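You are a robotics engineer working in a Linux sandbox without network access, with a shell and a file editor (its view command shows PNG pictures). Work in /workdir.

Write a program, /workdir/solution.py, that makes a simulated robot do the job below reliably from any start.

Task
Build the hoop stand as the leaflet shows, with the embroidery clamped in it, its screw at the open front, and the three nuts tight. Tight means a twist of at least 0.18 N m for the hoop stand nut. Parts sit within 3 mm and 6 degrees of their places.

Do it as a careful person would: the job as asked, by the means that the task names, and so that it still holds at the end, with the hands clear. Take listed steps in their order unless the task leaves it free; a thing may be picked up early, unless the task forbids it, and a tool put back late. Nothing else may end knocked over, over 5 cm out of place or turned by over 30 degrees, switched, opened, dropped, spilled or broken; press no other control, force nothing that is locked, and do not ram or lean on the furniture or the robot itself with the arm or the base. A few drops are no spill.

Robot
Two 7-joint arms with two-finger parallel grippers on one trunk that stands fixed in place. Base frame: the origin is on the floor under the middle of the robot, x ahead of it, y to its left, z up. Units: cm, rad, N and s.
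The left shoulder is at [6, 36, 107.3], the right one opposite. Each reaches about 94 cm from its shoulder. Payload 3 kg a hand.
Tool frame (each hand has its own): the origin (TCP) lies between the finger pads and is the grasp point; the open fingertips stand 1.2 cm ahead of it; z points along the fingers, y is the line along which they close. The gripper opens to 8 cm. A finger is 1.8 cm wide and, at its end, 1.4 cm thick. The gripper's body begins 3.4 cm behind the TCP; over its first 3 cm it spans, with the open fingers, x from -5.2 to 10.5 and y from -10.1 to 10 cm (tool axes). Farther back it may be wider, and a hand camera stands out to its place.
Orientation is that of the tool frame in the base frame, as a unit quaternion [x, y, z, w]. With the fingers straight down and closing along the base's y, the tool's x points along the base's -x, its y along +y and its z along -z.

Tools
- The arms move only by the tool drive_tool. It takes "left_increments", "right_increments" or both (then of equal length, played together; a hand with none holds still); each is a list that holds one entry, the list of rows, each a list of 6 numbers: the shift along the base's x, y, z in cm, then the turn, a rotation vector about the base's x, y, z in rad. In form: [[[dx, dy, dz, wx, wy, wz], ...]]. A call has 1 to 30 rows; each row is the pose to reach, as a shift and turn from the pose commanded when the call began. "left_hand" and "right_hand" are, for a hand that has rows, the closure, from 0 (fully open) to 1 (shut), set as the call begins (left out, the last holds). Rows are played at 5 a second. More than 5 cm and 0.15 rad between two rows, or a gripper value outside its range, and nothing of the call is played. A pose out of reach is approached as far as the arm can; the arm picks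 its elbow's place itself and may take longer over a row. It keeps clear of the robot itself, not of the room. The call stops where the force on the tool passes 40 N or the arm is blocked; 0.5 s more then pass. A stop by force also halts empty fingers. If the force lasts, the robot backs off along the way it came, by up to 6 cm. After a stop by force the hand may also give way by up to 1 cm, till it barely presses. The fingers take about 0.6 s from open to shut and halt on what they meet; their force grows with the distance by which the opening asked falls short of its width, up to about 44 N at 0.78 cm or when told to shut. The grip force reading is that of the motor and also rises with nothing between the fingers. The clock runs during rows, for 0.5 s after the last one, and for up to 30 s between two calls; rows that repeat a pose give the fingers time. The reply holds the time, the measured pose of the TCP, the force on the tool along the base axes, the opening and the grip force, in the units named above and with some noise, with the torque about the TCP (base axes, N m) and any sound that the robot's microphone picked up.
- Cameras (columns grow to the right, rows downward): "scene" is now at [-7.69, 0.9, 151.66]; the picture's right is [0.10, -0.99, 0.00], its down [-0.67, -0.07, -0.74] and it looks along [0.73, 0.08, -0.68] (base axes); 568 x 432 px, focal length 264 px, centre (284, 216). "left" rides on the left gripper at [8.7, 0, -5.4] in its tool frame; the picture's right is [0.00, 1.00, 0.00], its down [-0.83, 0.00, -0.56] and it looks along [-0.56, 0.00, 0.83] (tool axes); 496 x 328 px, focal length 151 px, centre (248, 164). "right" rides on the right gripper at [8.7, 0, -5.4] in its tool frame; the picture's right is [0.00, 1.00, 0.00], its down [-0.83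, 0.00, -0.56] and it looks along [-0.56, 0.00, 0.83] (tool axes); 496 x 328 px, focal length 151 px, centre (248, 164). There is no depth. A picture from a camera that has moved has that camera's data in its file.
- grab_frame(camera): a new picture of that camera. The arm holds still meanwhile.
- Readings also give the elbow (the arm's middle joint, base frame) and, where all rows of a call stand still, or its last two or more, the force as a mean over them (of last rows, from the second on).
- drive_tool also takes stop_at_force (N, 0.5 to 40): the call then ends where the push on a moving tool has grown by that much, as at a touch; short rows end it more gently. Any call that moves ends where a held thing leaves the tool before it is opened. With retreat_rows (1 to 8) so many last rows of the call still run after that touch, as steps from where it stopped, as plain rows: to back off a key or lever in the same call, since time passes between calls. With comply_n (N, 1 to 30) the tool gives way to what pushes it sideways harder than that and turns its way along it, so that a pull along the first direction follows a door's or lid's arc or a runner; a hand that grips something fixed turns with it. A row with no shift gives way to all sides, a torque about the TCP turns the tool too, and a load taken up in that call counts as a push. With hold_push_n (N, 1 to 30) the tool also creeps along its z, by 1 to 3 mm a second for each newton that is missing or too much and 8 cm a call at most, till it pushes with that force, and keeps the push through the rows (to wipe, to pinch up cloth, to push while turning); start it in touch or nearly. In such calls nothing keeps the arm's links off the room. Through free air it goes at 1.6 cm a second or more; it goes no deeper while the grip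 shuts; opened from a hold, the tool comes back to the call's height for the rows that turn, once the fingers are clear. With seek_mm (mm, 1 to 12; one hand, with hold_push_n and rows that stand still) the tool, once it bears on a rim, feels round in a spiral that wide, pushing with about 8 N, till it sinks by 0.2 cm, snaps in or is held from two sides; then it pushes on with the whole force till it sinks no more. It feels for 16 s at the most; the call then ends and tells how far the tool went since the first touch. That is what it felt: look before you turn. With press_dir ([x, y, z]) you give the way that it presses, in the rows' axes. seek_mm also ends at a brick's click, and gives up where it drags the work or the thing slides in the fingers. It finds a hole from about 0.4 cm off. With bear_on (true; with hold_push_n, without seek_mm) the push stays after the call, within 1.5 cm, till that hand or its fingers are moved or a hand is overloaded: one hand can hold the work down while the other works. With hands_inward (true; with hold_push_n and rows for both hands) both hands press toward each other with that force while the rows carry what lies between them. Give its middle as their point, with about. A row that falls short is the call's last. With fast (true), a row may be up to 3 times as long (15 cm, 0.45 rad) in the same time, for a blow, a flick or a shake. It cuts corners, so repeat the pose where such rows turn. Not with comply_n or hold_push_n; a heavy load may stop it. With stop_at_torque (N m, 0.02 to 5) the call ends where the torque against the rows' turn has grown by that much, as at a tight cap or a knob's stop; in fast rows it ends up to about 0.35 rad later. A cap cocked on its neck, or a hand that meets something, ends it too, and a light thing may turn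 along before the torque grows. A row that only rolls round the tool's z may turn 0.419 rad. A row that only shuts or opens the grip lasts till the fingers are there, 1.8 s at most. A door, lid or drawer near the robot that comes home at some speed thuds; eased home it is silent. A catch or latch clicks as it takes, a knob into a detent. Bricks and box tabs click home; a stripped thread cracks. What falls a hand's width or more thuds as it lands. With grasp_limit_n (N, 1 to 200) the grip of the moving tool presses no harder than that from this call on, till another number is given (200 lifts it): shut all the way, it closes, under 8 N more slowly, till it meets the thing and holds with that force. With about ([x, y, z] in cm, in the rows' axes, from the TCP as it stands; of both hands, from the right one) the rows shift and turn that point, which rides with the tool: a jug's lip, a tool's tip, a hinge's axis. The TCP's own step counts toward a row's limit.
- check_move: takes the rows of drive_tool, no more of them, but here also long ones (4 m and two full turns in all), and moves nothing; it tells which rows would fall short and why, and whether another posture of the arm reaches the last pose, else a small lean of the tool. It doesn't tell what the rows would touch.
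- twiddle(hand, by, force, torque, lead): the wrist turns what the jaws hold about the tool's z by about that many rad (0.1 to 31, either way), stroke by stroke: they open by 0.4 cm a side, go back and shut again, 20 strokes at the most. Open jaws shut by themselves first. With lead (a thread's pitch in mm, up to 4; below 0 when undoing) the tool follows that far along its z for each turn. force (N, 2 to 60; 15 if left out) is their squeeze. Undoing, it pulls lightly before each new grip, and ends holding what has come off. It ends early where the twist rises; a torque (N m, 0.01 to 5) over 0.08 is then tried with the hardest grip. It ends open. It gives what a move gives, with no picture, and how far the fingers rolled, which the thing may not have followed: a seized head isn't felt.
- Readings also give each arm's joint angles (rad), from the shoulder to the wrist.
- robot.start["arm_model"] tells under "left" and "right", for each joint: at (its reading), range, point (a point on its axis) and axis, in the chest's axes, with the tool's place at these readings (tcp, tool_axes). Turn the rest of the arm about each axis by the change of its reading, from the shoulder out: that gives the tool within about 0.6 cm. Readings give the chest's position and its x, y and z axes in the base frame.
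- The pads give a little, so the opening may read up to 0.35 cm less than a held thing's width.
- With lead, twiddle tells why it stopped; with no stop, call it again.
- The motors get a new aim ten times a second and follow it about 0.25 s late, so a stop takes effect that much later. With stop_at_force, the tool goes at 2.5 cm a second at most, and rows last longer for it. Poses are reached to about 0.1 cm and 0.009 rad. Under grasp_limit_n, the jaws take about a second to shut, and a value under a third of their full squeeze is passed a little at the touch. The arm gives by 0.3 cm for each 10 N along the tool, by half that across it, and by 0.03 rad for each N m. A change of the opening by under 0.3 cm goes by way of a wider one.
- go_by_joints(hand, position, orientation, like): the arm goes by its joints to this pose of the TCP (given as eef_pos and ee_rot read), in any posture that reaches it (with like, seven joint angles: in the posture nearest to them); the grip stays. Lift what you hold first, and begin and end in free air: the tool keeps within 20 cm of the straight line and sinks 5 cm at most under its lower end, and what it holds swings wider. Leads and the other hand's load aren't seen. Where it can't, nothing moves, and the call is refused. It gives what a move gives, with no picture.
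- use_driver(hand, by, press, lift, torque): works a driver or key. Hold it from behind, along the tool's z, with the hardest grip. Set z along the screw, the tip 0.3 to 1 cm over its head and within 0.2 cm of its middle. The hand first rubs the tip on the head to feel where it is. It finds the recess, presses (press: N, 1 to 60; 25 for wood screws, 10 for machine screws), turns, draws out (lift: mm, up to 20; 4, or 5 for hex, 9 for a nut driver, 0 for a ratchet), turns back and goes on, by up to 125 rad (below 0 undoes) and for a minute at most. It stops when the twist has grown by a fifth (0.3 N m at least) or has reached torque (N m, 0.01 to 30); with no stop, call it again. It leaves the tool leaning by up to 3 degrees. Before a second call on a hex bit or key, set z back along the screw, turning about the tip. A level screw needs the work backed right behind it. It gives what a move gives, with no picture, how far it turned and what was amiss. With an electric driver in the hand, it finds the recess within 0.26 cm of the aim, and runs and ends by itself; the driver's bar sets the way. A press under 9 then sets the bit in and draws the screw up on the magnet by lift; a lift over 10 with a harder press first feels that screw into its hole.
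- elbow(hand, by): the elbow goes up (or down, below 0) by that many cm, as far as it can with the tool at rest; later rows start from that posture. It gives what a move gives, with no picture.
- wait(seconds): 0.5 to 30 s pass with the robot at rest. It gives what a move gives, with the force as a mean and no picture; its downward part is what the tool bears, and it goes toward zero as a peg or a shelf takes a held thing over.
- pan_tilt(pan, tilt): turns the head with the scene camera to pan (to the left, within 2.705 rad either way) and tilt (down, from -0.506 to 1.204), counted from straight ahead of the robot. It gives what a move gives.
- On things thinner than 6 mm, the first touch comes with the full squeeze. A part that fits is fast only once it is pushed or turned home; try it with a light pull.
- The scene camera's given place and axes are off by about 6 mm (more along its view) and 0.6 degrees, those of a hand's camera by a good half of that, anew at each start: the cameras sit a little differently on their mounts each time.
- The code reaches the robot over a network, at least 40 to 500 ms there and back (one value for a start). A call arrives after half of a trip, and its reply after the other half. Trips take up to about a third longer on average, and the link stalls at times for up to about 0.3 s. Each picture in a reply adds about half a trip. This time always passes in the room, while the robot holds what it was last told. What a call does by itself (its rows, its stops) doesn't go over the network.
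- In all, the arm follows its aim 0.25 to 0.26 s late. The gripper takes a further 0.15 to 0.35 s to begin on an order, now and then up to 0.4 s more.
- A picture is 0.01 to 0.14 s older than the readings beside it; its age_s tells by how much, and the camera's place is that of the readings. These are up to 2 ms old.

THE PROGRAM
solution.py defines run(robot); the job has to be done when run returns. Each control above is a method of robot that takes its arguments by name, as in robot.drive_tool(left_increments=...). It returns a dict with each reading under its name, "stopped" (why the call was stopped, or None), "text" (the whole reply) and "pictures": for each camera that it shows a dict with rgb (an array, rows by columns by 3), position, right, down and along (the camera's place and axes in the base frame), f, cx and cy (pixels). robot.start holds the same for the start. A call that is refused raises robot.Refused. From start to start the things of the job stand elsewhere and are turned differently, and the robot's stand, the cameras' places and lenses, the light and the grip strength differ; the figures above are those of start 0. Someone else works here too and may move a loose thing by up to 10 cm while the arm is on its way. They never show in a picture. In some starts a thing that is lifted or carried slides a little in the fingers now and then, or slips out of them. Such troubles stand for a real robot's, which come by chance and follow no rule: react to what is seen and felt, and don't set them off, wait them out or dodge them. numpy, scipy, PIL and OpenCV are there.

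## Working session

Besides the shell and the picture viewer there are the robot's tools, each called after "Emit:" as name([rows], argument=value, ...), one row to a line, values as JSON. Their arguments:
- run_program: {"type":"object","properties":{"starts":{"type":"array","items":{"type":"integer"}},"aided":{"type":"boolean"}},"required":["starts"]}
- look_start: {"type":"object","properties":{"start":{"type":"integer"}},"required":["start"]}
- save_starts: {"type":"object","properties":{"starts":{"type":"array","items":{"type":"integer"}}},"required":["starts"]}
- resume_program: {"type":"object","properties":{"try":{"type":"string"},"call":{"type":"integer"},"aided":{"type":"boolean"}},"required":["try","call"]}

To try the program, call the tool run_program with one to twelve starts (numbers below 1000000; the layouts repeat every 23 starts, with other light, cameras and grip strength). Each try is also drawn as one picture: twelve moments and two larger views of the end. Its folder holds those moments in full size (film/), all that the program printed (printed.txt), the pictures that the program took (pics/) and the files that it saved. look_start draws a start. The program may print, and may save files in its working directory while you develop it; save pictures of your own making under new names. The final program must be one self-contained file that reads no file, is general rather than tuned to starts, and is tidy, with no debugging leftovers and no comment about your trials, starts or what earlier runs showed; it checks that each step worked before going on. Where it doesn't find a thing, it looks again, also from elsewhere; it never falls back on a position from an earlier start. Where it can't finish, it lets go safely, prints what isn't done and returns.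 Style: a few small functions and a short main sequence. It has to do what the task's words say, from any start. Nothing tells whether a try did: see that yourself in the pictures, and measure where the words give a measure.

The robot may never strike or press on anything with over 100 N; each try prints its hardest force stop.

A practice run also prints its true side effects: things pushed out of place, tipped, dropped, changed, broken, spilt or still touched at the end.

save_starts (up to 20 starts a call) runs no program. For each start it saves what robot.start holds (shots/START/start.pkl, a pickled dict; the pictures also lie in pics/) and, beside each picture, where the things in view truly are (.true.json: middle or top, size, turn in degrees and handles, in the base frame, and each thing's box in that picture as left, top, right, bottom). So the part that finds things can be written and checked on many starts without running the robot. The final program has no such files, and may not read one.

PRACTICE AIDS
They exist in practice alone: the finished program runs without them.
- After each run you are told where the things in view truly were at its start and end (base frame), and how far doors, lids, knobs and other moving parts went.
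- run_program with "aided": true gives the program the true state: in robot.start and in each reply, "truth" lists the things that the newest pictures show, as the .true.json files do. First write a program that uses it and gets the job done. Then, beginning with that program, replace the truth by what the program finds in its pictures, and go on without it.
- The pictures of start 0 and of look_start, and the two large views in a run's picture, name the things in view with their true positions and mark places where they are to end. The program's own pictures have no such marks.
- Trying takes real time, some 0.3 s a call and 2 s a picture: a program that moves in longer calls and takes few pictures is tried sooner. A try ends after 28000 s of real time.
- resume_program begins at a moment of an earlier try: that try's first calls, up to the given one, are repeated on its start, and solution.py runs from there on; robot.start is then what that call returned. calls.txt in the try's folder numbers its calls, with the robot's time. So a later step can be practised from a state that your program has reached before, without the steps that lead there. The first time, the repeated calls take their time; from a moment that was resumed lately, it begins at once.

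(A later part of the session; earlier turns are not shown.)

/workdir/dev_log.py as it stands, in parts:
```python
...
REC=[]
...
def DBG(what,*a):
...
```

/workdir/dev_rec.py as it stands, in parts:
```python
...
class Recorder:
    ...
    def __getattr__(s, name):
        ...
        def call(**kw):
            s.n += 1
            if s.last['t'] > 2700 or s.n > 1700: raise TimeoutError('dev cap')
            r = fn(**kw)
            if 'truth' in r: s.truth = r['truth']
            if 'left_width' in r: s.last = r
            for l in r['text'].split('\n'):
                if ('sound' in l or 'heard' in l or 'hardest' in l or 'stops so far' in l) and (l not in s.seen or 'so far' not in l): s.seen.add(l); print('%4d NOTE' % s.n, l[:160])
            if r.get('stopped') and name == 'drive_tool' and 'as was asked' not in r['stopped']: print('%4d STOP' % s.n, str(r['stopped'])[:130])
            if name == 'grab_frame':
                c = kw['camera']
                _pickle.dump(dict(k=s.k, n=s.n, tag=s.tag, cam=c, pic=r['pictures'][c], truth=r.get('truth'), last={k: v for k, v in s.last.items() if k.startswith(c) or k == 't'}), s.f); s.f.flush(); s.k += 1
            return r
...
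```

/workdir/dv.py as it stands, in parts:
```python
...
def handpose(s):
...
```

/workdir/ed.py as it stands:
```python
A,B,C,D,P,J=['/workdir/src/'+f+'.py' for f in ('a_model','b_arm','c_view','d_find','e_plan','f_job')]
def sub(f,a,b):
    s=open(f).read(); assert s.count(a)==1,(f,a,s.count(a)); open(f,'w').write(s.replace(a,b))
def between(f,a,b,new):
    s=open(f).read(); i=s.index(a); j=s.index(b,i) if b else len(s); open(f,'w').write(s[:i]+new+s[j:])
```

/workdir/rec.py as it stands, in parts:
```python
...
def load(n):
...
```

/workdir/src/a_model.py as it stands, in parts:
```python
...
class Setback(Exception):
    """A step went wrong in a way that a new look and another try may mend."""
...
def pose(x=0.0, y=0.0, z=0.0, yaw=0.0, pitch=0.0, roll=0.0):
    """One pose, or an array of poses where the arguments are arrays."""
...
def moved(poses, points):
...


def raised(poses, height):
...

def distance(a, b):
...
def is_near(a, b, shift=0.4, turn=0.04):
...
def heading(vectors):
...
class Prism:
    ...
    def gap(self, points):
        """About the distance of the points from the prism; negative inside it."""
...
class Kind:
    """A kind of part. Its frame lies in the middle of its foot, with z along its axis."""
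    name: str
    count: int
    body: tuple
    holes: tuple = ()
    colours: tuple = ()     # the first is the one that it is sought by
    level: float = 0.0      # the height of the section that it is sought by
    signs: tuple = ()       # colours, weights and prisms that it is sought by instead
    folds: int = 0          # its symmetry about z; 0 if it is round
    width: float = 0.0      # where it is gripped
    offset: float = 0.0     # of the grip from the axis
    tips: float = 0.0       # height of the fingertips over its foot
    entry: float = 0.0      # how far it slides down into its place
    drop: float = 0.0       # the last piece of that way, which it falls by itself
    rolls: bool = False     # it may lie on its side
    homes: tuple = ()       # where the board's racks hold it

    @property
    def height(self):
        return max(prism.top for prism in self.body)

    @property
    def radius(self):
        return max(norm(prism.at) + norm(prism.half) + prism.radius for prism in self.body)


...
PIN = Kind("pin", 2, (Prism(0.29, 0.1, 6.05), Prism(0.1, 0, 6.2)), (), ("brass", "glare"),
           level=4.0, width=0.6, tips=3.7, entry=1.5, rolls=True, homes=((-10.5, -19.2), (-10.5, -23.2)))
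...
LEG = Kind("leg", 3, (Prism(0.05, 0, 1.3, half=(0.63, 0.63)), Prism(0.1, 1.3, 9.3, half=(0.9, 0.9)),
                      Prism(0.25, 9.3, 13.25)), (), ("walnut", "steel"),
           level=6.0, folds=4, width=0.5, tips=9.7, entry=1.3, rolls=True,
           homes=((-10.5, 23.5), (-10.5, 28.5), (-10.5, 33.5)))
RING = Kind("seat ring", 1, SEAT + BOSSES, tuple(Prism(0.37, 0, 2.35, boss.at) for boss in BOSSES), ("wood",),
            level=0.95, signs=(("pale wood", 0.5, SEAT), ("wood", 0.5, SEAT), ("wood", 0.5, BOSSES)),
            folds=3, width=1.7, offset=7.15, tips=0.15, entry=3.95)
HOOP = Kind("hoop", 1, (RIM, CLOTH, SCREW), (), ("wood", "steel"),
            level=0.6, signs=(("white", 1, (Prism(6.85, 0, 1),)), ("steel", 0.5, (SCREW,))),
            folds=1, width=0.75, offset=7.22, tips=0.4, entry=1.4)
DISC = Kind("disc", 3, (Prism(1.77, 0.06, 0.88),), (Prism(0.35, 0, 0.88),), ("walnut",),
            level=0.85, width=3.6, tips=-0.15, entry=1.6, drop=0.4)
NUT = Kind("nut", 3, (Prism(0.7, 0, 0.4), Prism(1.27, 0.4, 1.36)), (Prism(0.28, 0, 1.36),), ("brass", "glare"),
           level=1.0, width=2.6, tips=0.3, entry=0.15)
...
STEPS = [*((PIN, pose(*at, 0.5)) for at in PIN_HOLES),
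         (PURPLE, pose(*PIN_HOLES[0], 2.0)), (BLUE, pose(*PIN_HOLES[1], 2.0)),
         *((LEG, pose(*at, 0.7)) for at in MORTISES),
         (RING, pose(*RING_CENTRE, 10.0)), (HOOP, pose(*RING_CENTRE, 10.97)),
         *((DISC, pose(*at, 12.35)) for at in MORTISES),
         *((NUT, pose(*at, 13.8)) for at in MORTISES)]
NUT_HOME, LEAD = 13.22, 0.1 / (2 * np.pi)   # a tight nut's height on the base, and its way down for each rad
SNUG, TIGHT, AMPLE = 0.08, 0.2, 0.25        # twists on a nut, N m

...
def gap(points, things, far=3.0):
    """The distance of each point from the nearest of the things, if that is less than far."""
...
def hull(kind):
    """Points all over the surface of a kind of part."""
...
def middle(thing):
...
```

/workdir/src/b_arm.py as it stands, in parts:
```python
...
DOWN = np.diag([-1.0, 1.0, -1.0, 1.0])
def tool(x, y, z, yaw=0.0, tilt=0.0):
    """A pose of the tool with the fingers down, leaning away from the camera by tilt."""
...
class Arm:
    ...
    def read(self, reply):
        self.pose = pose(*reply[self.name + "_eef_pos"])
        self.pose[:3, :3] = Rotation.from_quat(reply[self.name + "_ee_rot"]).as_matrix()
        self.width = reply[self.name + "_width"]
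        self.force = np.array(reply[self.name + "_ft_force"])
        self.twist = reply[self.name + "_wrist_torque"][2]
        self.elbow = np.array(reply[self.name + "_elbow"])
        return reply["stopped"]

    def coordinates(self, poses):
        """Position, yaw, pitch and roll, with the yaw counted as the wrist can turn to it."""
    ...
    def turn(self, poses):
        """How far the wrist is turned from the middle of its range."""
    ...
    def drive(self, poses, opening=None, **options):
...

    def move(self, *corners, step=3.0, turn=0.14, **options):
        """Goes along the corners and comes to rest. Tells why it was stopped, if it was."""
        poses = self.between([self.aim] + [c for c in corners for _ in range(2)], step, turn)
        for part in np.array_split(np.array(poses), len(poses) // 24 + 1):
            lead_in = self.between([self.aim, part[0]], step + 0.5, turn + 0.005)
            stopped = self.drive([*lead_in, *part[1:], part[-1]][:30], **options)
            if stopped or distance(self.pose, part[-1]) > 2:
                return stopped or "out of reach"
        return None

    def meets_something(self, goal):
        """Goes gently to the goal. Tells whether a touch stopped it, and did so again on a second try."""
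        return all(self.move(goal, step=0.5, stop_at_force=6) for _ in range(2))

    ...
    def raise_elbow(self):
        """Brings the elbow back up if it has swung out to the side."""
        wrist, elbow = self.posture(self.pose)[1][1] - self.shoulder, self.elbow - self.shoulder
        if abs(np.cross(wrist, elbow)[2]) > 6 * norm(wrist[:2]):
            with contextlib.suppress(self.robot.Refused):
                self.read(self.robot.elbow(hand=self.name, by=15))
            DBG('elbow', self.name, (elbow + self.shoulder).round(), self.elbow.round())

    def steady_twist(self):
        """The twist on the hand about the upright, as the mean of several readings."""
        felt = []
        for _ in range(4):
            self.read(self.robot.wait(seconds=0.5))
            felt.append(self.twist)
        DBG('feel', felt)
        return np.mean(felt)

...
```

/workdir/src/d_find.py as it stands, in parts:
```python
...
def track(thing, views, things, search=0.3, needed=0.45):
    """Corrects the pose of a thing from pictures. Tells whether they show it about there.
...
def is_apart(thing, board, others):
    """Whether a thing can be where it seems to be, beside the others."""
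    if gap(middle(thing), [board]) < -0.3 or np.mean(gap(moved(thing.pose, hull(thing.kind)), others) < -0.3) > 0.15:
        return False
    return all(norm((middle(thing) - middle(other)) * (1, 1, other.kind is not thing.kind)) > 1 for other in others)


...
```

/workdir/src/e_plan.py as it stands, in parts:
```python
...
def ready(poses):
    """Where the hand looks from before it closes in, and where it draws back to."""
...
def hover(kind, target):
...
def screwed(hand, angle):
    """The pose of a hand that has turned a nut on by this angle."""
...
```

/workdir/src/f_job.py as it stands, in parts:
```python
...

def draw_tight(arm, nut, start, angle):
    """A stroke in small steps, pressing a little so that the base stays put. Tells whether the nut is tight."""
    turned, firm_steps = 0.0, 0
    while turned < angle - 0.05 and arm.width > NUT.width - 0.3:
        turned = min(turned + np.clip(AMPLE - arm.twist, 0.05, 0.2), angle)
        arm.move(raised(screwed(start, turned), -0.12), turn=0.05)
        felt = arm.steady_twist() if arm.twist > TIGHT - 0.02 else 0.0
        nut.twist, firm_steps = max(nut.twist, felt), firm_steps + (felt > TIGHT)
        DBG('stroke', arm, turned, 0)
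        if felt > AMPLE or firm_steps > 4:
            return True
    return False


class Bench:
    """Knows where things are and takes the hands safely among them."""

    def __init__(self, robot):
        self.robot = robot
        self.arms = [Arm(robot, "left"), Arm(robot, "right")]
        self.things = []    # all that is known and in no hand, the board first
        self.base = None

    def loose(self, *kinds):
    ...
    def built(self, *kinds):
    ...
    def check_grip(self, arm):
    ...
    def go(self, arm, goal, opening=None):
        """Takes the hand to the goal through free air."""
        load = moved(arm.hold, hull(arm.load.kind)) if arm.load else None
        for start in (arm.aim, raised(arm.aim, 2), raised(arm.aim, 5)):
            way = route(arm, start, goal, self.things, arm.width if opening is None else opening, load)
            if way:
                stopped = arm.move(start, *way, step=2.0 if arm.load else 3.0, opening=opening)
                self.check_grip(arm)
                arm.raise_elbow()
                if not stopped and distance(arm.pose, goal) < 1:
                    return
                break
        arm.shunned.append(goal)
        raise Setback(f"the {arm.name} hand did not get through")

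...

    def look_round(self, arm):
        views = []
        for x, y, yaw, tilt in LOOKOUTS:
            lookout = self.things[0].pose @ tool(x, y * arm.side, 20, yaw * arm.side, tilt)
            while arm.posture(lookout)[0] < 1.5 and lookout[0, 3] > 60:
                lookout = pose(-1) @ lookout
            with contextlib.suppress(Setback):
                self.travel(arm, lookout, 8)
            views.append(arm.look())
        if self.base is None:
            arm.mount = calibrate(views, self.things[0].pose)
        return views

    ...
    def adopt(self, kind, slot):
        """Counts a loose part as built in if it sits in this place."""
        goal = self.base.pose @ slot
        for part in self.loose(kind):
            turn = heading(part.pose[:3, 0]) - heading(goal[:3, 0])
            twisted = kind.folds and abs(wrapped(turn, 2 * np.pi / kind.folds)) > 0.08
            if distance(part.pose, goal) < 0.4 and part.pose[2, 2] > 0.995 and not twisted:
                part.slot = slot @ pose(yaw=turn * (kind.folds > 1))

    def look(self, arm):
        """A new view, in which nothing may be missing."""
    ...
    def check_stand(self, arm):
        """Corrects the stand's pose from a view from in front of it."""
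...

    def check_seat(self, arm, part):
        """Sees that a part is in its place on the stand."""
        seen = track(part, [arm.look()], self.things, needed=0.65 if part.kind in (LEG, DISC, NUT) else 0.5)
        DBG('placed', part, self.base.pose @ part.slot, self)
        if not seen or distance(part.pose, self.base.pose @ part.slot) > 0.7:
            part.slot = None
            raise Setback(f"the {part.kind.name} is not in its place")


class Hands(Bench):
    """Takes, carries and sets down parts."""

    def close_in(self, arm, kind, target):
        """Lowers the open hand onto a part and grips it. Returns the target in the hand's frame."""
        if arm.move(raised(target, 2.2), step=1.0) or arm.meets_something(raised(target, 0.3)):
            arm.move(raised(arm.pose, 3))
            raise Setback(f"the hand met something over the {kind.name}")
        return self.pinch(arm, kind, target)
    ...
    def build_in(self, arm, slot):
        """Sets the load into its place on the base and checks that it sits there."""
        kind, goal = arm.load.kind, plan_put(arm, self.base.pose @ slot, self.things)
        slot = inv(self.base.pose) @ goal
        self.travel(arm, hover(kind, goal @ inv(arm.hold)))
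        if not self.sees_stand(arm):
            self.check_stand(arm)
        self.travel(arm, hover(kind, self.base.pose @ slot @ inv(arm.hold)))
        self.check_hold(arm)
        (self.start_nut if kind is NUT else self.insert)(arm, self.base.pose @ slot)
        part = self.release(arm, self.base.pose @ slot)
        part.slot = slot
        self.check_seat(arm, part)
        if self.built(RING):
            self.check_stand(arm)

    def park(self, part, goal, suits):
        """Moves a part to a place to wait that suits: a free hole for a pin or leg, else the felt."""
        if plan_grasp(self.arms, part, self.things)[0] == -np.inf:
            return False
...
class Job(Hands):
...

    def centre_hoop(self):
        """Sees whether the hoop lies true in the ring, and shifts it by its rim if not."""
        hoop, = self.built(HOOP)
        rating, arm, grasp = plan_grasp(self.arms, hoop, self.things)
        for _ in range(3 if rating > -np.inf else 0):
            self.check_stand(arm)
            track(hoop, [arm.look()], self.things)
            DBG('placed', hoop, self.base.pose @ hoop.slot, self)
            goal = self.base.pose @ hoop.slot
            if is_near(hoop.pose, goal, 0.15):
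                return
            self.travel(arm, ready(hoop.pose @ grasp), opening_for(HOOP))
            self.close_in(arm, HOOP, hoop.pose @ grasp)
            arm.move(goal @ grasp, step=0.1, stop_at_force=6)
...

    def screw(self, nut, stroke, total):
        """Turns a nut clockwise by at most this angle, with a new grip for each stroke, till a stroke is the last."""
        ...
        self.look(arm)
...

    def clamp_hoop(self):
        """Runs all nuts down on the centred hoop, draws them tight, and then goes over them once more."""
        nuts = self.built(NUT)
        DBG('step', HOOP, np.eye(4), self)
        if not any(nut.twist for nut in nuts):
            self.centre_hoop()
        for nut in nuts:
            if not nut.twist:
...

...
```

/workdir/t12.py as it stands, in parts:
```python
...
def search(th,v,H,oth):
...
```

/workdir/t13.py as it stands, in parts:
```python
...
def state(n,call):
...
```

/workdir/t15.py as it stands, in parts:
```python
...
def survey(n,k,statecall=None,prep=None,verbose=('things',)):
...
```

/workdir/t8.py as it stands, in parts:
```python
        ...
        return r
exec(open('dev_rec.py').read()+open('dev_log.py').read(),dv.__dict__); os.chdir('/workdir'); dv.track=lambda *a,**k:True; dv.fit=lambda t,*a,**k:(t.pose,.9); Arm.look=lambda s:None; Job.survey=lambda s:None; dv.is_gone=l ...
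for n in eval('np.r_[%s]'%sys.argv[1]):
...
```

View /workdir/runs/030_start60/film.png

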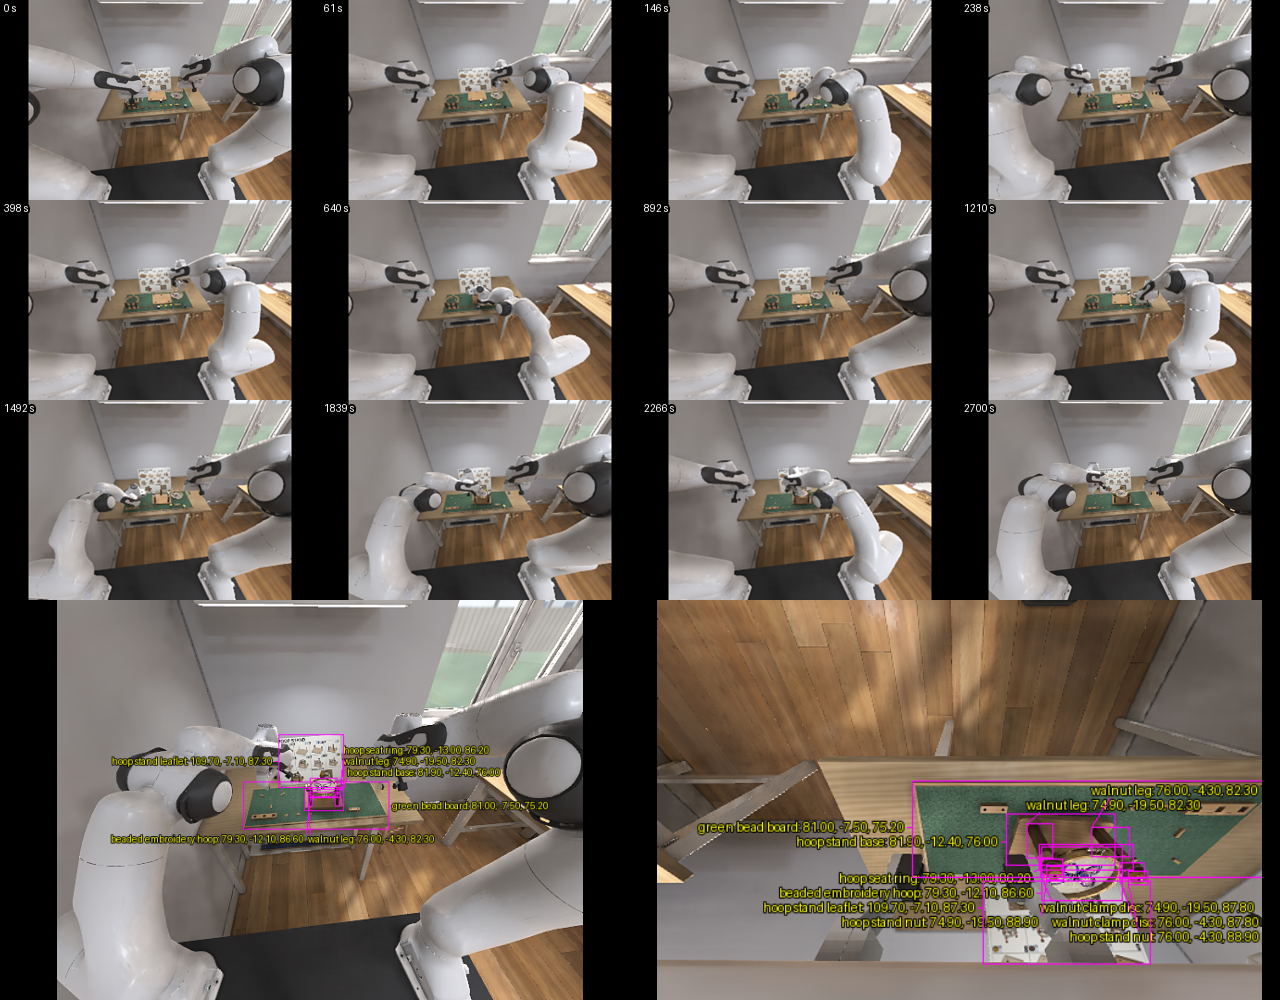

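```bash
cd /workdir; export OMP_NUM_THREADS=1; python3 - <<'P'
from t13 import *
import glob,re
j=state('30:50',319); 
def bend(arm,poses):
    along = poses[..., :3, 2]; flange = poses[..., :3, 3] - 20.7 * along
    out = flange - arm.shoulder; out = out - along * (out * along).sum(-1, keepdims=True); out /= norm(out, axis=-1, keepdims=True)
    wrist = flange - 8.8 * out; span = wrist - arm.shoulder
    length, bearing = norm(span, axis=-1), heading(span)
    dip = np.arccos(np.minimum((length ** 2 + 477) / (78.6 * length), 1)) - np.arcsin(span[..., 2] / length) + 0.21
    ahead = np.stack([np.cos(bearing), np.sin(bearing), 0 * bearing], -1)
    return np.round([length,np.pi / 2 - dip - np.arctan2((along * ahead).sum(-1), -along[..., 2]), arm.turn(poses), np.cross(ahead,along)[2]],2)
r=j.arms[1]
for P in (ready(tool(65.51,12.72,76.94,2.62,.75)),raised(ready(tool(65.51,12.72,76.94,2.62,.75)),16),hover(PIN,tool(89.22,-3.75,80.68,3.34,.9))): print(bend(r,P))
rows=[]
for f in sorted(glob.glob('runs/02[89]*/log.txt')+glob.glob('runs/030*/log.txt')):
    L=[l for l in open(f) if re.search(' plan | held gripped| over |Looking',l)]
    for i,l in enumerate(L[:-2]):
        m=re.search(r'plan (\w+) \[(.*?)\] \[(.*?)\]',l)
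        if m and ' plan ' not in L[i+1]:
            arm=j.arms[m[1]=='right']; a,b=[pose(*map(float,m[k].split()))@DOWN for k in (2,3)]
            if 'held' in L[i+1] or 'through' in L[i+1]: rows.append((m[1],*bend(arm,ready(a)),'through' in L[i+1],m[2],f[5:16]))
            if 'held' in L[i+1] and ('over' in L[i+2] or 'through' in L[i+2]): rows.append((m[1],*bend(arm,raised(b,4)),'through' in L[i+2],m[3],f[5:16]))
for a in ('left','right'):
    R=sorted([x for x in rows if x[0]==a],key=lambda x:x[2])
    for k,x in enumerate(R):
        if k<22 or x[5]: print(*x)
    print(len(R))
P
```

```text
[76.53  1.73  1.18  0.57]
[76.62  1.94  1.18  0.57]
[99.75  2.23  2.18  0.11]
left 66.44 -0.17 -2.17 0.15 False 74.40 -20.06 77.65 -3.65 0.90 0.00 030_start61
left 66.23 -0.07 -1.6 0.66 False 70.48 -21.63 80.08 -3.14 1.05 0.00 029_start31
left 69.53 -0.07 -1.83 0.47 False 89.57 5.92 80.60 -2.96 1.05 0.00 029_start31
left 46.91 -0.05 0.93 0.07 False 65.48 11.14 76.92 -0.26 -0.45 0.00 029_start44
left 46.96 -0.05 0.93 0.07 False 65.53 11.12 76.92 -0.26 -0.45 0.00 030_start57
left 52.03 -0.04 1.36 0.34 False 65.54 -0.90 76.80 -0.00 -0.60 -0.00 030_start57
left 47.71 -0.03 1.01 0.11 False 69.76 22.56 76.92 0.01 -0.45 0.00 030_start61
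left 69.73 0.0 -2.12 0.19 False 84.08 -6.89 79.63 -3.41 0.90 0.00 030_start52
left 64.74 0.02 -2.15 0.15 False 70.43 -21.76 80.19 -3.67 0.75 0.00 030_start54
left 64.88 0.04 -2.06 0.21 False 65.56 -26.69 80.19 -3.67 0.75 0.00 030_start49
left 58.99 0.06 0.64 -0.09 False 70.07 -10.78 80.20 -0.77 -0.60 0.00 030_start61
left 60.5 0.09 -1.61 0.51 False 75.86 -0.56 77.69 -2.90 0.75 0.00 030_start61
left 60.49 0.09 -1.61 0.51 False 75.81 -0.61 77.69 -2.90 0.75 0.00 030_start61
left 68.42 0.11 -2.29 0.04 False 88.41 6.86 79.69 -3.42 0.75 0.00 030_start61
left 70.05 0.13 -1.83 0.43 False 89.51 5.95 79.67 -2.96 0.90 0.00 029_start31
left 47.17 0.13 0.01 -0.33 False 65.53 17.75 76.92 -1.05 -0.45 -0.00 030_start59
left 57.13 0.14 -1.32 0.73 False 67.38 -2.52 77.65 -2.70 0.90 0.00 029_start31
left 57.05 0.14 -1.32 0.73 False 67.30 -2.49 77.65 -2.70 0.90 0.00 029_start31
left 59.42 0.15 -2.34 -0.05 True 83.61 29.33 77.00 -3.18 0.49 0.07 030_start60
left 46.24 0.16 0.48 -0.1 False 65.61 22.72 76.86 -0.52 -0.30 0.00 029_start35
left 64.88 0.17 -2.41 -0.03 False 68.86 -21.16 77.70 -3.93 0.60 0.00 029_start25
left 47.84 0.17 0.58 -0.06 False 65.64 16.13 76.86 -0.52 -0.30 0.00 029_start35
332
right 46.9 -0.25 -1.01 -0.14 False 70.48 -21.54 76.80 0.00 -0.60 0.00 030_start60
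right 46.27 -0.21 -1.21 -0.26 False 65.55 -10.31 76.80 0.00 -0.60 0.00 029_start24
right 46.27 -0.21 -1.21 -0.26 False 65.54 -10.31 76.80 0.00 -0.60 0.00 030_start49
right 62.26 -0.16 -0.98 -0.16 False 70.47 21.00 86.15 0.54 -0.90 -0.00 029_start31
right 50.37 -0.14 -1.17 -0.23 False 70.48 -10.81 76.80 -0.00 -0.60 0.00 029_start31
right 42.94 -0.05 -0.77 0.01 False 65.12 -20.52 80.17 0.27 -0.45 -0.00 029_start23
right 43.21 -0.05 -0.78 0.0 False 65.46 -20.76 80.17 0.26 -0.45 0.00 029_start25
right 43.3 -0.05 -0.78 0.0 False 65.55 -20.73 80.17 0.26 -0.45 0.00 030_start50
right 43.2 -0.05 -0.78 0.0 False 65.46 -20.79 80.17 0.26 -0.45 0.00 030_start52
right 43.33 -0.05 -0.78 0.0 False 65.56 -20.67 80.17 0.26 -0.45 -0.00 030_start62
right 43.22 -0.05 -0.78 0.0 False 65.48 -20.79 80.17 0.26 -0.45 -0.00 030_start64
right 46.56 -0.05 -0.73 0.02 False 68.92 -22.59 77.67 0.26 -0.45 0.00 030_start64
right 43.21 -0.05 -0.78 0.0 False 65.45 -20.71 80.17 0.26 -0.45 0.00 030_start66
right 52.91 -0.04 -0.22 0.41 False 75.85 -20.49 86.89 0.78 -0.75 0.00 029_start37
right 41.99 -0.04 -0.25 0.24 False 62.44 -20.71 77.67 0.78 -0.45 -0.00 030_start57
right 53.44 -0.04 -1.26 -0.28 False 70.53 -3.98 76.95 -0.00 -0.60 0.00 030_start60
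right 40.48 -0.04 -0.2 0.27 False 61.30 -23.67 77.67 0.79 -0.45 0.00 030_start66
right 47.35 -0.03 -0.77 0.01 False 69.02 -19.46 77.67 0.27 -0.45 0.00 029_start23
right 36.93 -0.03 -0.69 0.03 False 57.09 -27.19 76.61 0.26 -0.30 0.00 029_start25
right 47.26 -0.02 -0.13 0.38 False 70.49 -25.62 80.20 0.79 -0.60 0.00 029_start31
right 43.25 -0.02 -1.31 -0.24 False 65.79 -36.66 77.67 -0.52 -0.45 -0.00 029_start37
right 44.75 -0.02 -0.86 -0.03 False 65.56 -15.71 80.17 0.26 -0.45 0.00 030_start57
right 69.61 0.0 2.18 -0.14 True 89.22 -3.75 80.68 3.34 0.90 0.00 030_start60
right 64.46 0.64 1.11 -0.67 True 64.92 12.82 76.94 2.62 0.75 0.00 029_start23
right 64.75 0.64 1.12 -0.67 True 65.51 12.72 76.94 2.62 0.75 0.00 030_start50
right 64.77 0.64 1.11 -0.67 True 65.51 12.75 76.94 2.62 0.75 0.00 030_start62
241
```

```bash
cd /workdir; export OMP_NUM_THREADS=1; python3 - <<'P'
from t13 import *
import glob,re
j=state('30:50',319); r=j.arms[1]
st=pickle.load(open(glob.glob('shots/*/start.pkl')[0],'rb')); 
for a in ('left','right'):
    m=st['arm_model'][a]; print(a,[x['range'] for x in m['joints']] if 'joints' in m else m)
for n,ks in (('30:50',range(91,100)),('30:62',range(74,83)),('30:60',range(81,90))):
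    S=load(n)
    for k in ks:
        s=S[k]
        if s['cam']=='right': print(n,k,s['n'],s['last']['right_joint angles'],r.coordinates(handpose(s)).round(2))
rows=[]
for f in sorted(glob.glob('runs/02[89]*/log.txt')+glob.glob('runs/030*/log.txt')):
    n=f[6:8]+':'+f[14:].split('/')[0]
    for s in load(n):
        if s['cam']=='right':
            H=handpose(s)
            if r.turn(H)>0.6 and H[2,3]<94.5: rows.append((round(float(r.turn(H)),2),n,r.coordinates(H).round(2),s['last']['right_joint angles']))
last=None
for x in sorted(rows,key=lambda x:-x[0]):
    if last is None or norm(last-x[2])>2.5: print(*x)
    last=x[2]
P
```

```text
left {'at': [0.30788, 0.1419, 0.09495, 1.84638, -0.01466, 1.15384, 0.40771], 'range': [[-2.86234, 2.86234], [-1.72788, 1.72788], [-2.86234, 2.86234], [0.10472, 3.03687], [-2.86234, 2.86234], [-0.57596, 3.12414], [-3.64774, 2.07694]], 'point': [[6.0, 36.0, 0.0], [6.0, 36.0, 0.0], [10.26, 34.65, 31.28], [17.77, 31.44, 30.12], [53.12, 16.3, 22.11], [53.12, 16.3, 22.11], [61.2, 12.81, 11.41]], 'axis': [[0.0, 0.0, -1.0], [0.303, 0.953, 0.0], [-0.1348, 0.0429, -0.9899], [0.391, 0.9203, -0.0134], [-0.8394, 0.3625, 0.405], [0.3965, 0.918, 0.0], [-0.0001, 0.0, 1.0]], 'slides': [False, False, False, False, False, False, False], 'tcp': [61.2, 12.81, 1.41], 'tool_axes': [[-1.0, 0.0, -0.0001], [0.0, 1.0, 0.0], [0.0001, 0.0, -1.0]]}
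right {'at': [0.04259, 0.05603, -0.01222, 2.19894, 0.00087, 0.8868, 0.02967], 'range': [[-2.86234, 2.86234], [-1.72788, 1.72788], [-2.86234, 2.86234], [0.10472, 3.03687], [-2.86234, 2.86234], [-0.57596, 3.12414], [-3.64774, 2.07694]], 'point': [[6.0, -36.0, 0.0], [6.0, -36.0, 0.0], [7.77, -35.92, 31.55], [16.0, -35.68, 31.09], [50.96, -34.63, 13.21], [50.96, -34.63, 13.21], [59.75, -34.37, 2.51]], 'axis': [[0.0, 0.0, 1.0], [-0.0425, 0.9991, 0.0], [0.0559, 0.0024, 0.9984], [-0.0302, 0.9995, -0.0007], [0.7747, 0.023, -0.632], [-0.0297, 0.9996, 0.0], [0.0, 0.0, -1.0]], 'slides': [False, False, False, False, False, False, False], 'tcp': [59.75, -34.37, -7.49], 'tool_axes': [[-1.0, -0.0001, 0.0], [-0.0001, 1.0, 0.0], [0.0, 0.0, -1.0]]}
30:50 91 316 [0.134, 0.997, 0.531, 0.974, -0.468, 1.258, -2.817] [77.62 -4.42 93.71  3.4   0.02  0.  ]
30:50 92 319 [0.447, 0.412, 0.08, 1.744, -0.031, 0.99, 0.534] [62.93 -3.48 98.04  0.01  0.    0.  ]
30:62 74 261 [0.291, 0.421, 0.26, 1.747, -0.124, 0.991, 0.597] [62.76 -3.43 97.97  0.    0.    0.  ]
30:62 82 284 [-0.052, 0.354, 0.157, 1.883, -0.038, 1.107, 0.124] [ 64.22 -30.38  95.01  -0.     0.2   -0.  ]
30:60 81 341 [0.478, 1.023, 0.007, 1.232, -0.613, 1.593, -0.597] [ 66.32 -17.82  80.19   1.3    0.9   -0.  ]
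30:60 82 347 [0.499, 0.934, -0.021, 1.29, -0.597, 1.607, -0.623] [ 66.18 -17.97  84.22   1.3    0.9   -0.01]
2.73 30:60 [87.   -6.08 84.27  3.87  0.9   0.  ] [-0.171, 1.368, 0.773, 1.143, -0.737, 0.087, -3.388]
2.71 30:60 [89.2  -3.79 86.92  3.86  0.9   0.  ] [-0.042, 1.361, 0.721, 0.984, -0.469, 0.162, -3.553]
2.38 29:24 [82.54  2.5  84.74  3.63  0.75 -0.01] [0.269, 1.115, 0.222, 1.208, -0.611, 0.106, -2.756]
2.37 29:24 [84.69  3.88 86.95  3.63  0.74  0.  ] [0.283, 1.175, 0.264, 1.044, -0.548, 0.22, -2.84]
2.33 29:30 [82.44 -3.07 85.86  3.52  0.6  -0.  ] [0.18, 1.002, 0.269, 1.325, -0.614, 0.271, -2.719]
2.24 29:37 [89.19 -4.13 84.71  3.39  0.9   0.  ] [0.202, 1.302, 0.201, 0.867, -1.103, 0.141, -2.19]
2.24 30:60 [85.78 -4.61 86.82  3.4   0.9  -0.01] [0.323, 1.087, -0.061, 1.166, -1.093, -0.014, -1.983]
2.24 30:60 [88.97 -3.89 84.62  3.39  0.9  -0.  ] [0.187, 1.302, 0.237, 0.873, -1.159, 0.155, -2.166]
2.23 29:37 [86.09 -4.79 85.39  3.38  0.9  -0.01] [0.278, 1.131, 0.005, 1.103, -1.234, 0.03, -1.888]
2.2 30:50 [77.77 -4.42 91.6   3.4   0.    0.  ] [0.14, 1.038, 0.529, 0.949, -0.475, 1.253, -2.817]
2.2 30:50 [77.69 -4.43 88.24  3.4   0.02  0.  ] [0.133, 1.061, 0.515, 1.0, -0.49, 1.171, -2.805]
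2.2 30:50 [77.62 -4.42 93.71  3.4   0.02  0.  ] [0.134, 0.997, 0.531, 0.974, -0.468, 1.258, -2.817]
2.16 29:31 [88.74 -3.35 92.9   3.32  0.75 -0.  ] [0.124, 1.122, 0.429, 0.991, -0.998, 0.447, -2.363]
2.15 29:31 [86.18 -3.4  94.04  3.32  0.74 -0.  ] [0.108, 0.991, 0.398, 1.182, -1.028, 0.403, -2.269]
1.96 29:44 [84.94 -2.58 86.97  3.15  0.75  0.  ] [0.319, 1.051, 0.108, 1.154, -1.021, 0.379, -1.944]
1.96 29:44 [82.25 -2.69 84.76  3.16  0.75  0.  ] [0.367, 1.004, 0.026, 1.279, -1.1, 0.302, -1.801]
1.94 30:61 [ 85.73 -19.41  76.87   2.93   0.45  -0.01] [0.07, 1.147, 0.199, 1.18, -0.719, 0.489, -2.229]
1.9 30:61 [ 83.94 -19.18  82.54   2.9    0.45   0.  ] [0.07, 0.965, 0.197, 1.356, -0.723, 0.515, -2.164]
1.55 30:61 [77.55  9.12 88.42  2.91  0.46  0.02] [0.503, 1.143, 0.243, 0.848, -0.703, 0.96, -1.976]
1.54 30:61 [75.89  9.74 93.59  2.91  0.46  0.02] [0.501, 1.007, 0.258, 0.963, -0.695, 0.993, -1.962]
1.52 30:61 [77.71  9.29 91.72  2.86  0.45  0.  ] [0.504, 1.114, 0.257, 0.82, -0.682, 1.016, -1.969]
1.24 29:31 [70.49  7.76 76.88  2.62  0.75  0.  ] [0.616, 1.114, 0.136, 1.197, -1.159, 0.902, -1.162]
1.2 29:31 [68.22  8.95 82.08  2.61  0.75 -0.  ] [0.627, 0.972, 0.166, 1.318, -1.141, 0.953, -1.154]
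0.91 29:35 [ 77.38 -32.8   81.6    1.73  -0.52   0.01] [-0.361, 0.976, 0.414, 1.342, 0.19, 1.021, -1.943]
0.89 29:35 [ 77.25 -30.75  76.07   1.75  -0.52  -0.  ] [-0.325, 1.077, 0.408, 1.318, 0.18, 0.939, -1.957]
0.75 30:57 [ 70.99 -33.68  82.74   1.57   0.    -0.  ] [-0.271, 0.668, 0.33, 1.808, -0.312, 0.714, -1.34]
0.75 30:57 [ 71.   -33.62  76.4    1.57   0.    -0.  ] [-0.237, 0.798, 0.286, 1.77, -0.354, 0.621, -1.314]
0.61 29:37 [67.42 -7.8  77.65  1.82  0.75 -0.  ] [0.621, 0.979, -0.035, 1.375, -0.73, 1.197, -0.808]
```

```bash
cd /workdir; cp -r src old/src30; python3 - <<'P'
from ed import *
between(J,'def draw_tight','class Bench','''def draw_tight(arm, nut, start, angle):
    """A stroke in steps so small that the twist lasts till it is read. Tells whether the nut is tight."""
    felt = [0.0, 0.0]
    for turned in np.arange(0.03, angle, 0.03):
        arm.drive([screwed(start, turned)])
        felt.append(arm.twist)
        nut.twist = max(nut.twist, np.mean(felt[-3:]))
        DBG('stroke', arm, turned, 0)
        if np.mean(felt[-3:]) > TIGHT:
            return True
    return False


''')
between(J,'    def centre_hoop','    def screw','')
sub(J,'''        if not any(nut.twist for nut in nuts):
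            self.centre_hoop()
''','')
sub(J,'on the centred hoop','on the hoop')
between(J,'    def check_seat','class Hands','''    def check_seat(self, arm, part, play=0.7):
        """Sees that a part is in its place on the stand."""
        seen = track(part, [arm.look()], self.things, needed=0.6 if part.kind in (LEG, DISC, NUT) else 0.5)
        DBG('placed', part, self.base.pose @ part.slot, self)
        if not seen or not is_near(part.pose, self.base.pose @ part.slot, play, play / 4):
            part.slot = None
            raise Setback(f"the {part.kind.name} is not in its place")


''')
sub(J,'''        if self.built(RING):
            self.check_stand(arm)

''','''        if self.built(RING):
            self.check_stand(arm)
        if kind is HOOP:
            self.check_seat(arm, part, kind.play)

''')
sub(J,'''> 0.08
            if distance(part.pose, goal) < 0.4 and''','''> kind.play / 4
            if distance(part.pose, goal) < kind.play and''')
sub(A,'''    rolls: bool''','''    play: float = 0.4       # how far from its place it may be seen when it sits there
    rolls: bool''')
sub(A,'tips=0.4, entry=1.4)','tips=0.4, entry=1.4, play=0.27)')
sub(A,'SNUG, TIGHT, AMPLE = 0.08, 0.2, 0.25        # twists on a nut, N m','SNUG, TIGHT = 0.08, 0.24                    # twists on a nut in N m; the task asks for 0.18')
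between(B,'    def steady_twist','    def look','')
sub(B,'''        self.force = np.array(reply[self.name + "_ft_force"])
''','')
between(B,'    def move(','    def meets_something','''    def move(self, *corners, step=3.0, turn=0.14, mind_elbow=False, **options):
        """Goes along the corners and comes to rest. Tells why it was stopped, if it was."""
        poses = self.between([self.aim] + [c for c in corners for _ in range(2)], step, turn)
        swing = abs(self.turn(poses[-1]) - self.turn(self.aim)) if mind_elbow else 0
        for part in np.array_split(np.array(poses), max(len(poses) // 24, int(swing)) + 1):
            lead_in = self.between([self.aim, part[0]], step + 0.5, turn + 0.005)
            stopped = self.drive([*lead_in, *part[1:], part[-1]][:30], **options)
            if mind_elbow:
                self.raise_elbow()
            if stopped or distance(self.pose, part[-1]) > 2:
                return stopped or "out of reach"
        return None

''')
sub(B,'> 6 * norm(wrist[:2])','> 4.5 * norm(wrist[:2])')
sub(J,'''opening=opening)
                self.check_grip(arm)
                arm.raise_elbow()
''','''mind_elbow=True, opening=opening)
                self.check_grip(arm)
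''')
sub(D,'''    if gap(middle(thing), [board]) < -0.3 or np.mean(gap(moved(thing.pose, hull(thing.kind)), others) < -0.3) > 0.15:
''','''    points = hull(thing.kind)
    points = points[points[:, 2] >= thing.kind.entry] if thing.kind.homes else points   # its foot may be in a hole
    if gap(middle(thing), [board]) < -0.3 or np.mean(gap(moved(thing.pose, points), others) < -0.3) > 0.15:
''')
open('dev_log.py','a').write("Arm.force=property(lambda s:np.array(REC[0].last[s.name+'_ft_force']))\n")
P
cat build.sh; cat t8.py; ./build.sh dev; export OMP_NUM_THREADS=1; python3 - <<'P'
from t15 import *
def prep(j):
    p=j.loose(PIN); p=min(p,key=lambda p:abs(p.pose[1,3]+21.7)); p.pose=j.base.pose@STEPS[0][1]
survey('30:54',38,prep=prep,statecall=60,verbose=('things',))
P
```

```text
#!/bin/bash
# ./build.sh dev  -> logging build;  ./build.sh -> final build
cd /workdir
if [ "$1" = dev ]; then cat src/*.py dev_rec.py dev_log.py > solution.py; else cat src/*.py | grep -vE '^\s*DBG(FIT)?\(' > solution.py; fi
python3 -c "import runpy; runpy.run_path('solution.py')" && wc -l solution.py
# dry run with a perfect mock robot, to catch plain errors
from t7 import *
class MR:
    class Refused(Exception): pass
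    def __init__(s): s.P={n:tool(54,y,104) for n,y in (('left',36),('right',-36))}; s.W=dict(left=8,right=8); s.t=0; s.n=0; s.tw=0; s.ang={}
    def rep(s):
        r={'stopped':None,'text':'','t':s.t,'truth':TR}; s.n+=1
        for n in s.P: r.update({n+'_eef_pos':s.P[n][:3,3],n+'_ee_rot':Rotation.from_matrix(s.P[n][:3,:3]).as_quat(),n+'_width':s.W[n],n+'_ft_force':[0,0,-1.*s.z0],n+'_wrist_torque':[0,0,s.tw],n+'_elbow':[0,0,0]})
        return r
    z0=0
    def elbow(s,**k): return s.rep()
    def wait(s,seconds): s.t+=seconds; return s.rep()
    def drive_tool(s,**k):
        for n in s.P:
            if n+'_increments' in k:
                R=np.array(k[n+'_increments'][0]); assert len(R)<=30; s.t+=.2*len(R)+.7
                Q=Rotation.from_rotvec(np.r_[np.zeros((1,3)),R[:,3:]]); f=3 if k.get('fast') else 1
                assert norm(np.diff(np.r_[np.zeros((1,3)),R[:,:3]],axis=0),axis=1).max()<=5*f and (Q[1:]*Q[:-1].inv()).magnitude().max()<=.15*f,(Q[1:]*Q[:-1].inv()).magnitude().max()
                s.P[n]=s.P[n].copy(); s.P[n][:3,3]+=R[-1,:3]; s.P[n][:3,:3]=Q[-1].as_matrix()@s.P[n][:3,:3]
                near=min(s.j.things[2:],key=lambda t:gap(s.P[n][None,:3,3]-[0,0,.7],[t])[0]-(t.kind is NUT)*.5)
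                if n+'_hand' in k: s.W[n]=8*(1-k[n+'_hand']) or (near.kind.width-.1)*(gap(s.P[n][None,:3,3],[near])[0]<1.5)
                s.tw=0; s.z0=abs(R[-1,2]-.35)<.01
                if near.kind is NUT and near.slot is not None and s.W[n]<3: s.ang[near]=s.ang.get(near,0)-R[-1,5]; s.tw=np.clip((s.ang[near]-37.5)*.55,0,.33)
        r=s.rep(); r['stopped']='as was asked' if k.get('stop_at_torque',9)<s.tw else None
        return r
exec(open('dev_rec.py').read()+open('dev_log.py').read(),dv.__dict__); os.chdir('/workdir'); dv.track=lambda *a,**k:True; dv.fit=lambda t,*a,**k:(t.pose,.9); Arm.look=lambda s:None; Job.survey=lambda s:None; dv.is_gone=lambda *a:False
for n in eval('np.r_[%s]'%sys.argv[1]):
    TR=json.load(open(f'shots/{n}/pics/000_scene.true.json'))['things']; r=MR(); r.start=r.rep(); r.grab_frame=lambda camera:dict(text='',pictures={camera:0}); L=layout(n); os.chdir('/tmp'); dv.REC[:]=[dv.Recorder(r)]; os.chdir('/workdir'); j=r.j=Job(dv.REC[0]); j.things=L; j.base=j.things[1]; t=time.time()
    while j.open_steps(): j.add_next_part()
    t1=r.t; j.clamp_hoop(); j.finish(); print(n,'sim',t1,r.t,'calls',r.n,'cpu',time.time()-t)
1580 solution.py
   0     0s p37 things 17 boar [80.9 -2.5 75. ]; base [81.9 -2.1 75. ]; hoop [ 87.7 -27.5  75. ]; seat [85.8 26.6 75.4]; leg [70.5 20.9 75. ]; leg [70.5 25.9 75. ]; leg [70.5 30.9 75. ]; purp [ 81.  -39.9  75. ]; blue [ 74.8 -45.6  75.4]; pin [ 70.4 -25.7  75. ]; disc [70.4 14.2 75.6]; disc [70.4  1.  75.6]; disc [70.4  7.6 75.6]; nut [ 70.4 -16.5  75. ]; nut [ 70.4 -10.9  75. ]; nut [70.4 -5.3 75. ]
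30:54 time 9.6 open ['pin', 'purple reel'] 17
```

```bash
cd /workdir; sed -i "s/> 2700 or s.n > 1700/> 3800 or s.n > 2400/" dev_rec.py; export OMP_NUM_THREADS=1; ./build.sh dev; timeout 500 python3 t8.py 5 2>&1 | tail -32 | cut -c1-150 | grep -v " end "
```

```text
1580 solution.py
 731  1552s p-1 elbow right [0. 0. 0.] [0 0 0]
 736  1560s p-1 stroke 0.03 [70.73 -5.12 89.72] twist 0.33 f [ 0.  0. -0.] w 2.5 ([65.5, -5.9, 75.7], -90.0) TRUE-rel(1.17 -25.00 -10.97 y-0 t-0)  
 737  1561s p-1 stroke 0.06 [70.73 -5.12 89.72] twist 0.33 f [ 0.  0. -0.] w 2.5 ([65.5, -5.9, 75.7], -90.0) TRUE-rel(1.17 -25.00 -10.97 y-0 t-0)  
 738  1562s p-1 stroke 0.09 [70.73 -5.12 89.72] twist 0.33 f [ 0.  0. -0.] w 2.5 ([65.5, -5.9, 75.7], -90.0) TRUE-rel(1.17 -25.00 -10.97 y-0 t-0)  
 740  1566s p-1 strokes left [83.93  2.5  89.99  0.26 -0.45  0.  ] 1.308996938995747
 742  1569s p-1 elbow right [0. 0. 0.] [0 0 0]
 744  1572s p-1 elbow right [0. 0. 0.] [0 0 0]
 746  1576s p-1 elbow left [0. 0. 0.] [0 0 0]
 748  1580s p-1 elbow left [0. 0. 0.] [0 0 0]
 753  1588s p-1 stroke 0.03 [83.93 2.50 89.99] twist 0.31950117698217007 f [ 0.  0. -0.] w 2.5 ([65.5, -0.3, 75.7], -90.0) TRUE-rel(1.17 -25.00 -10.97
 754  1589s p-1 stroke 0.06 [83.93 2.50 89.99] twist 0.33 f [ 0.  0. -0.] w 2.5 ([65.5, -0.3, 75.7], -90.0) TRUE-rel(1.17 -25.00 -10.97 y-0 t-0)  
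 755  1590s p-1 stroke 0.09 [83.93 2.50 89.99] twist 0.33 f [ 0.  0. -0.] w 2.5 ([65.5, -0.3, 75.7], -90.0) TRUE-rel(1.17 -25.00 -10.97 y-0 t-0)  
 759  1599s p-1 elbow left [0. 0. 0.] [0 0 0]
 761  1602s p-1 elbow right [0. 0. 0.] [0 0 0]
The hoop stand is built and its nuts are tight.
5 sim 738.9999999999999 1601.5000000000082 calls 762 cpu 26.703391790390015
```

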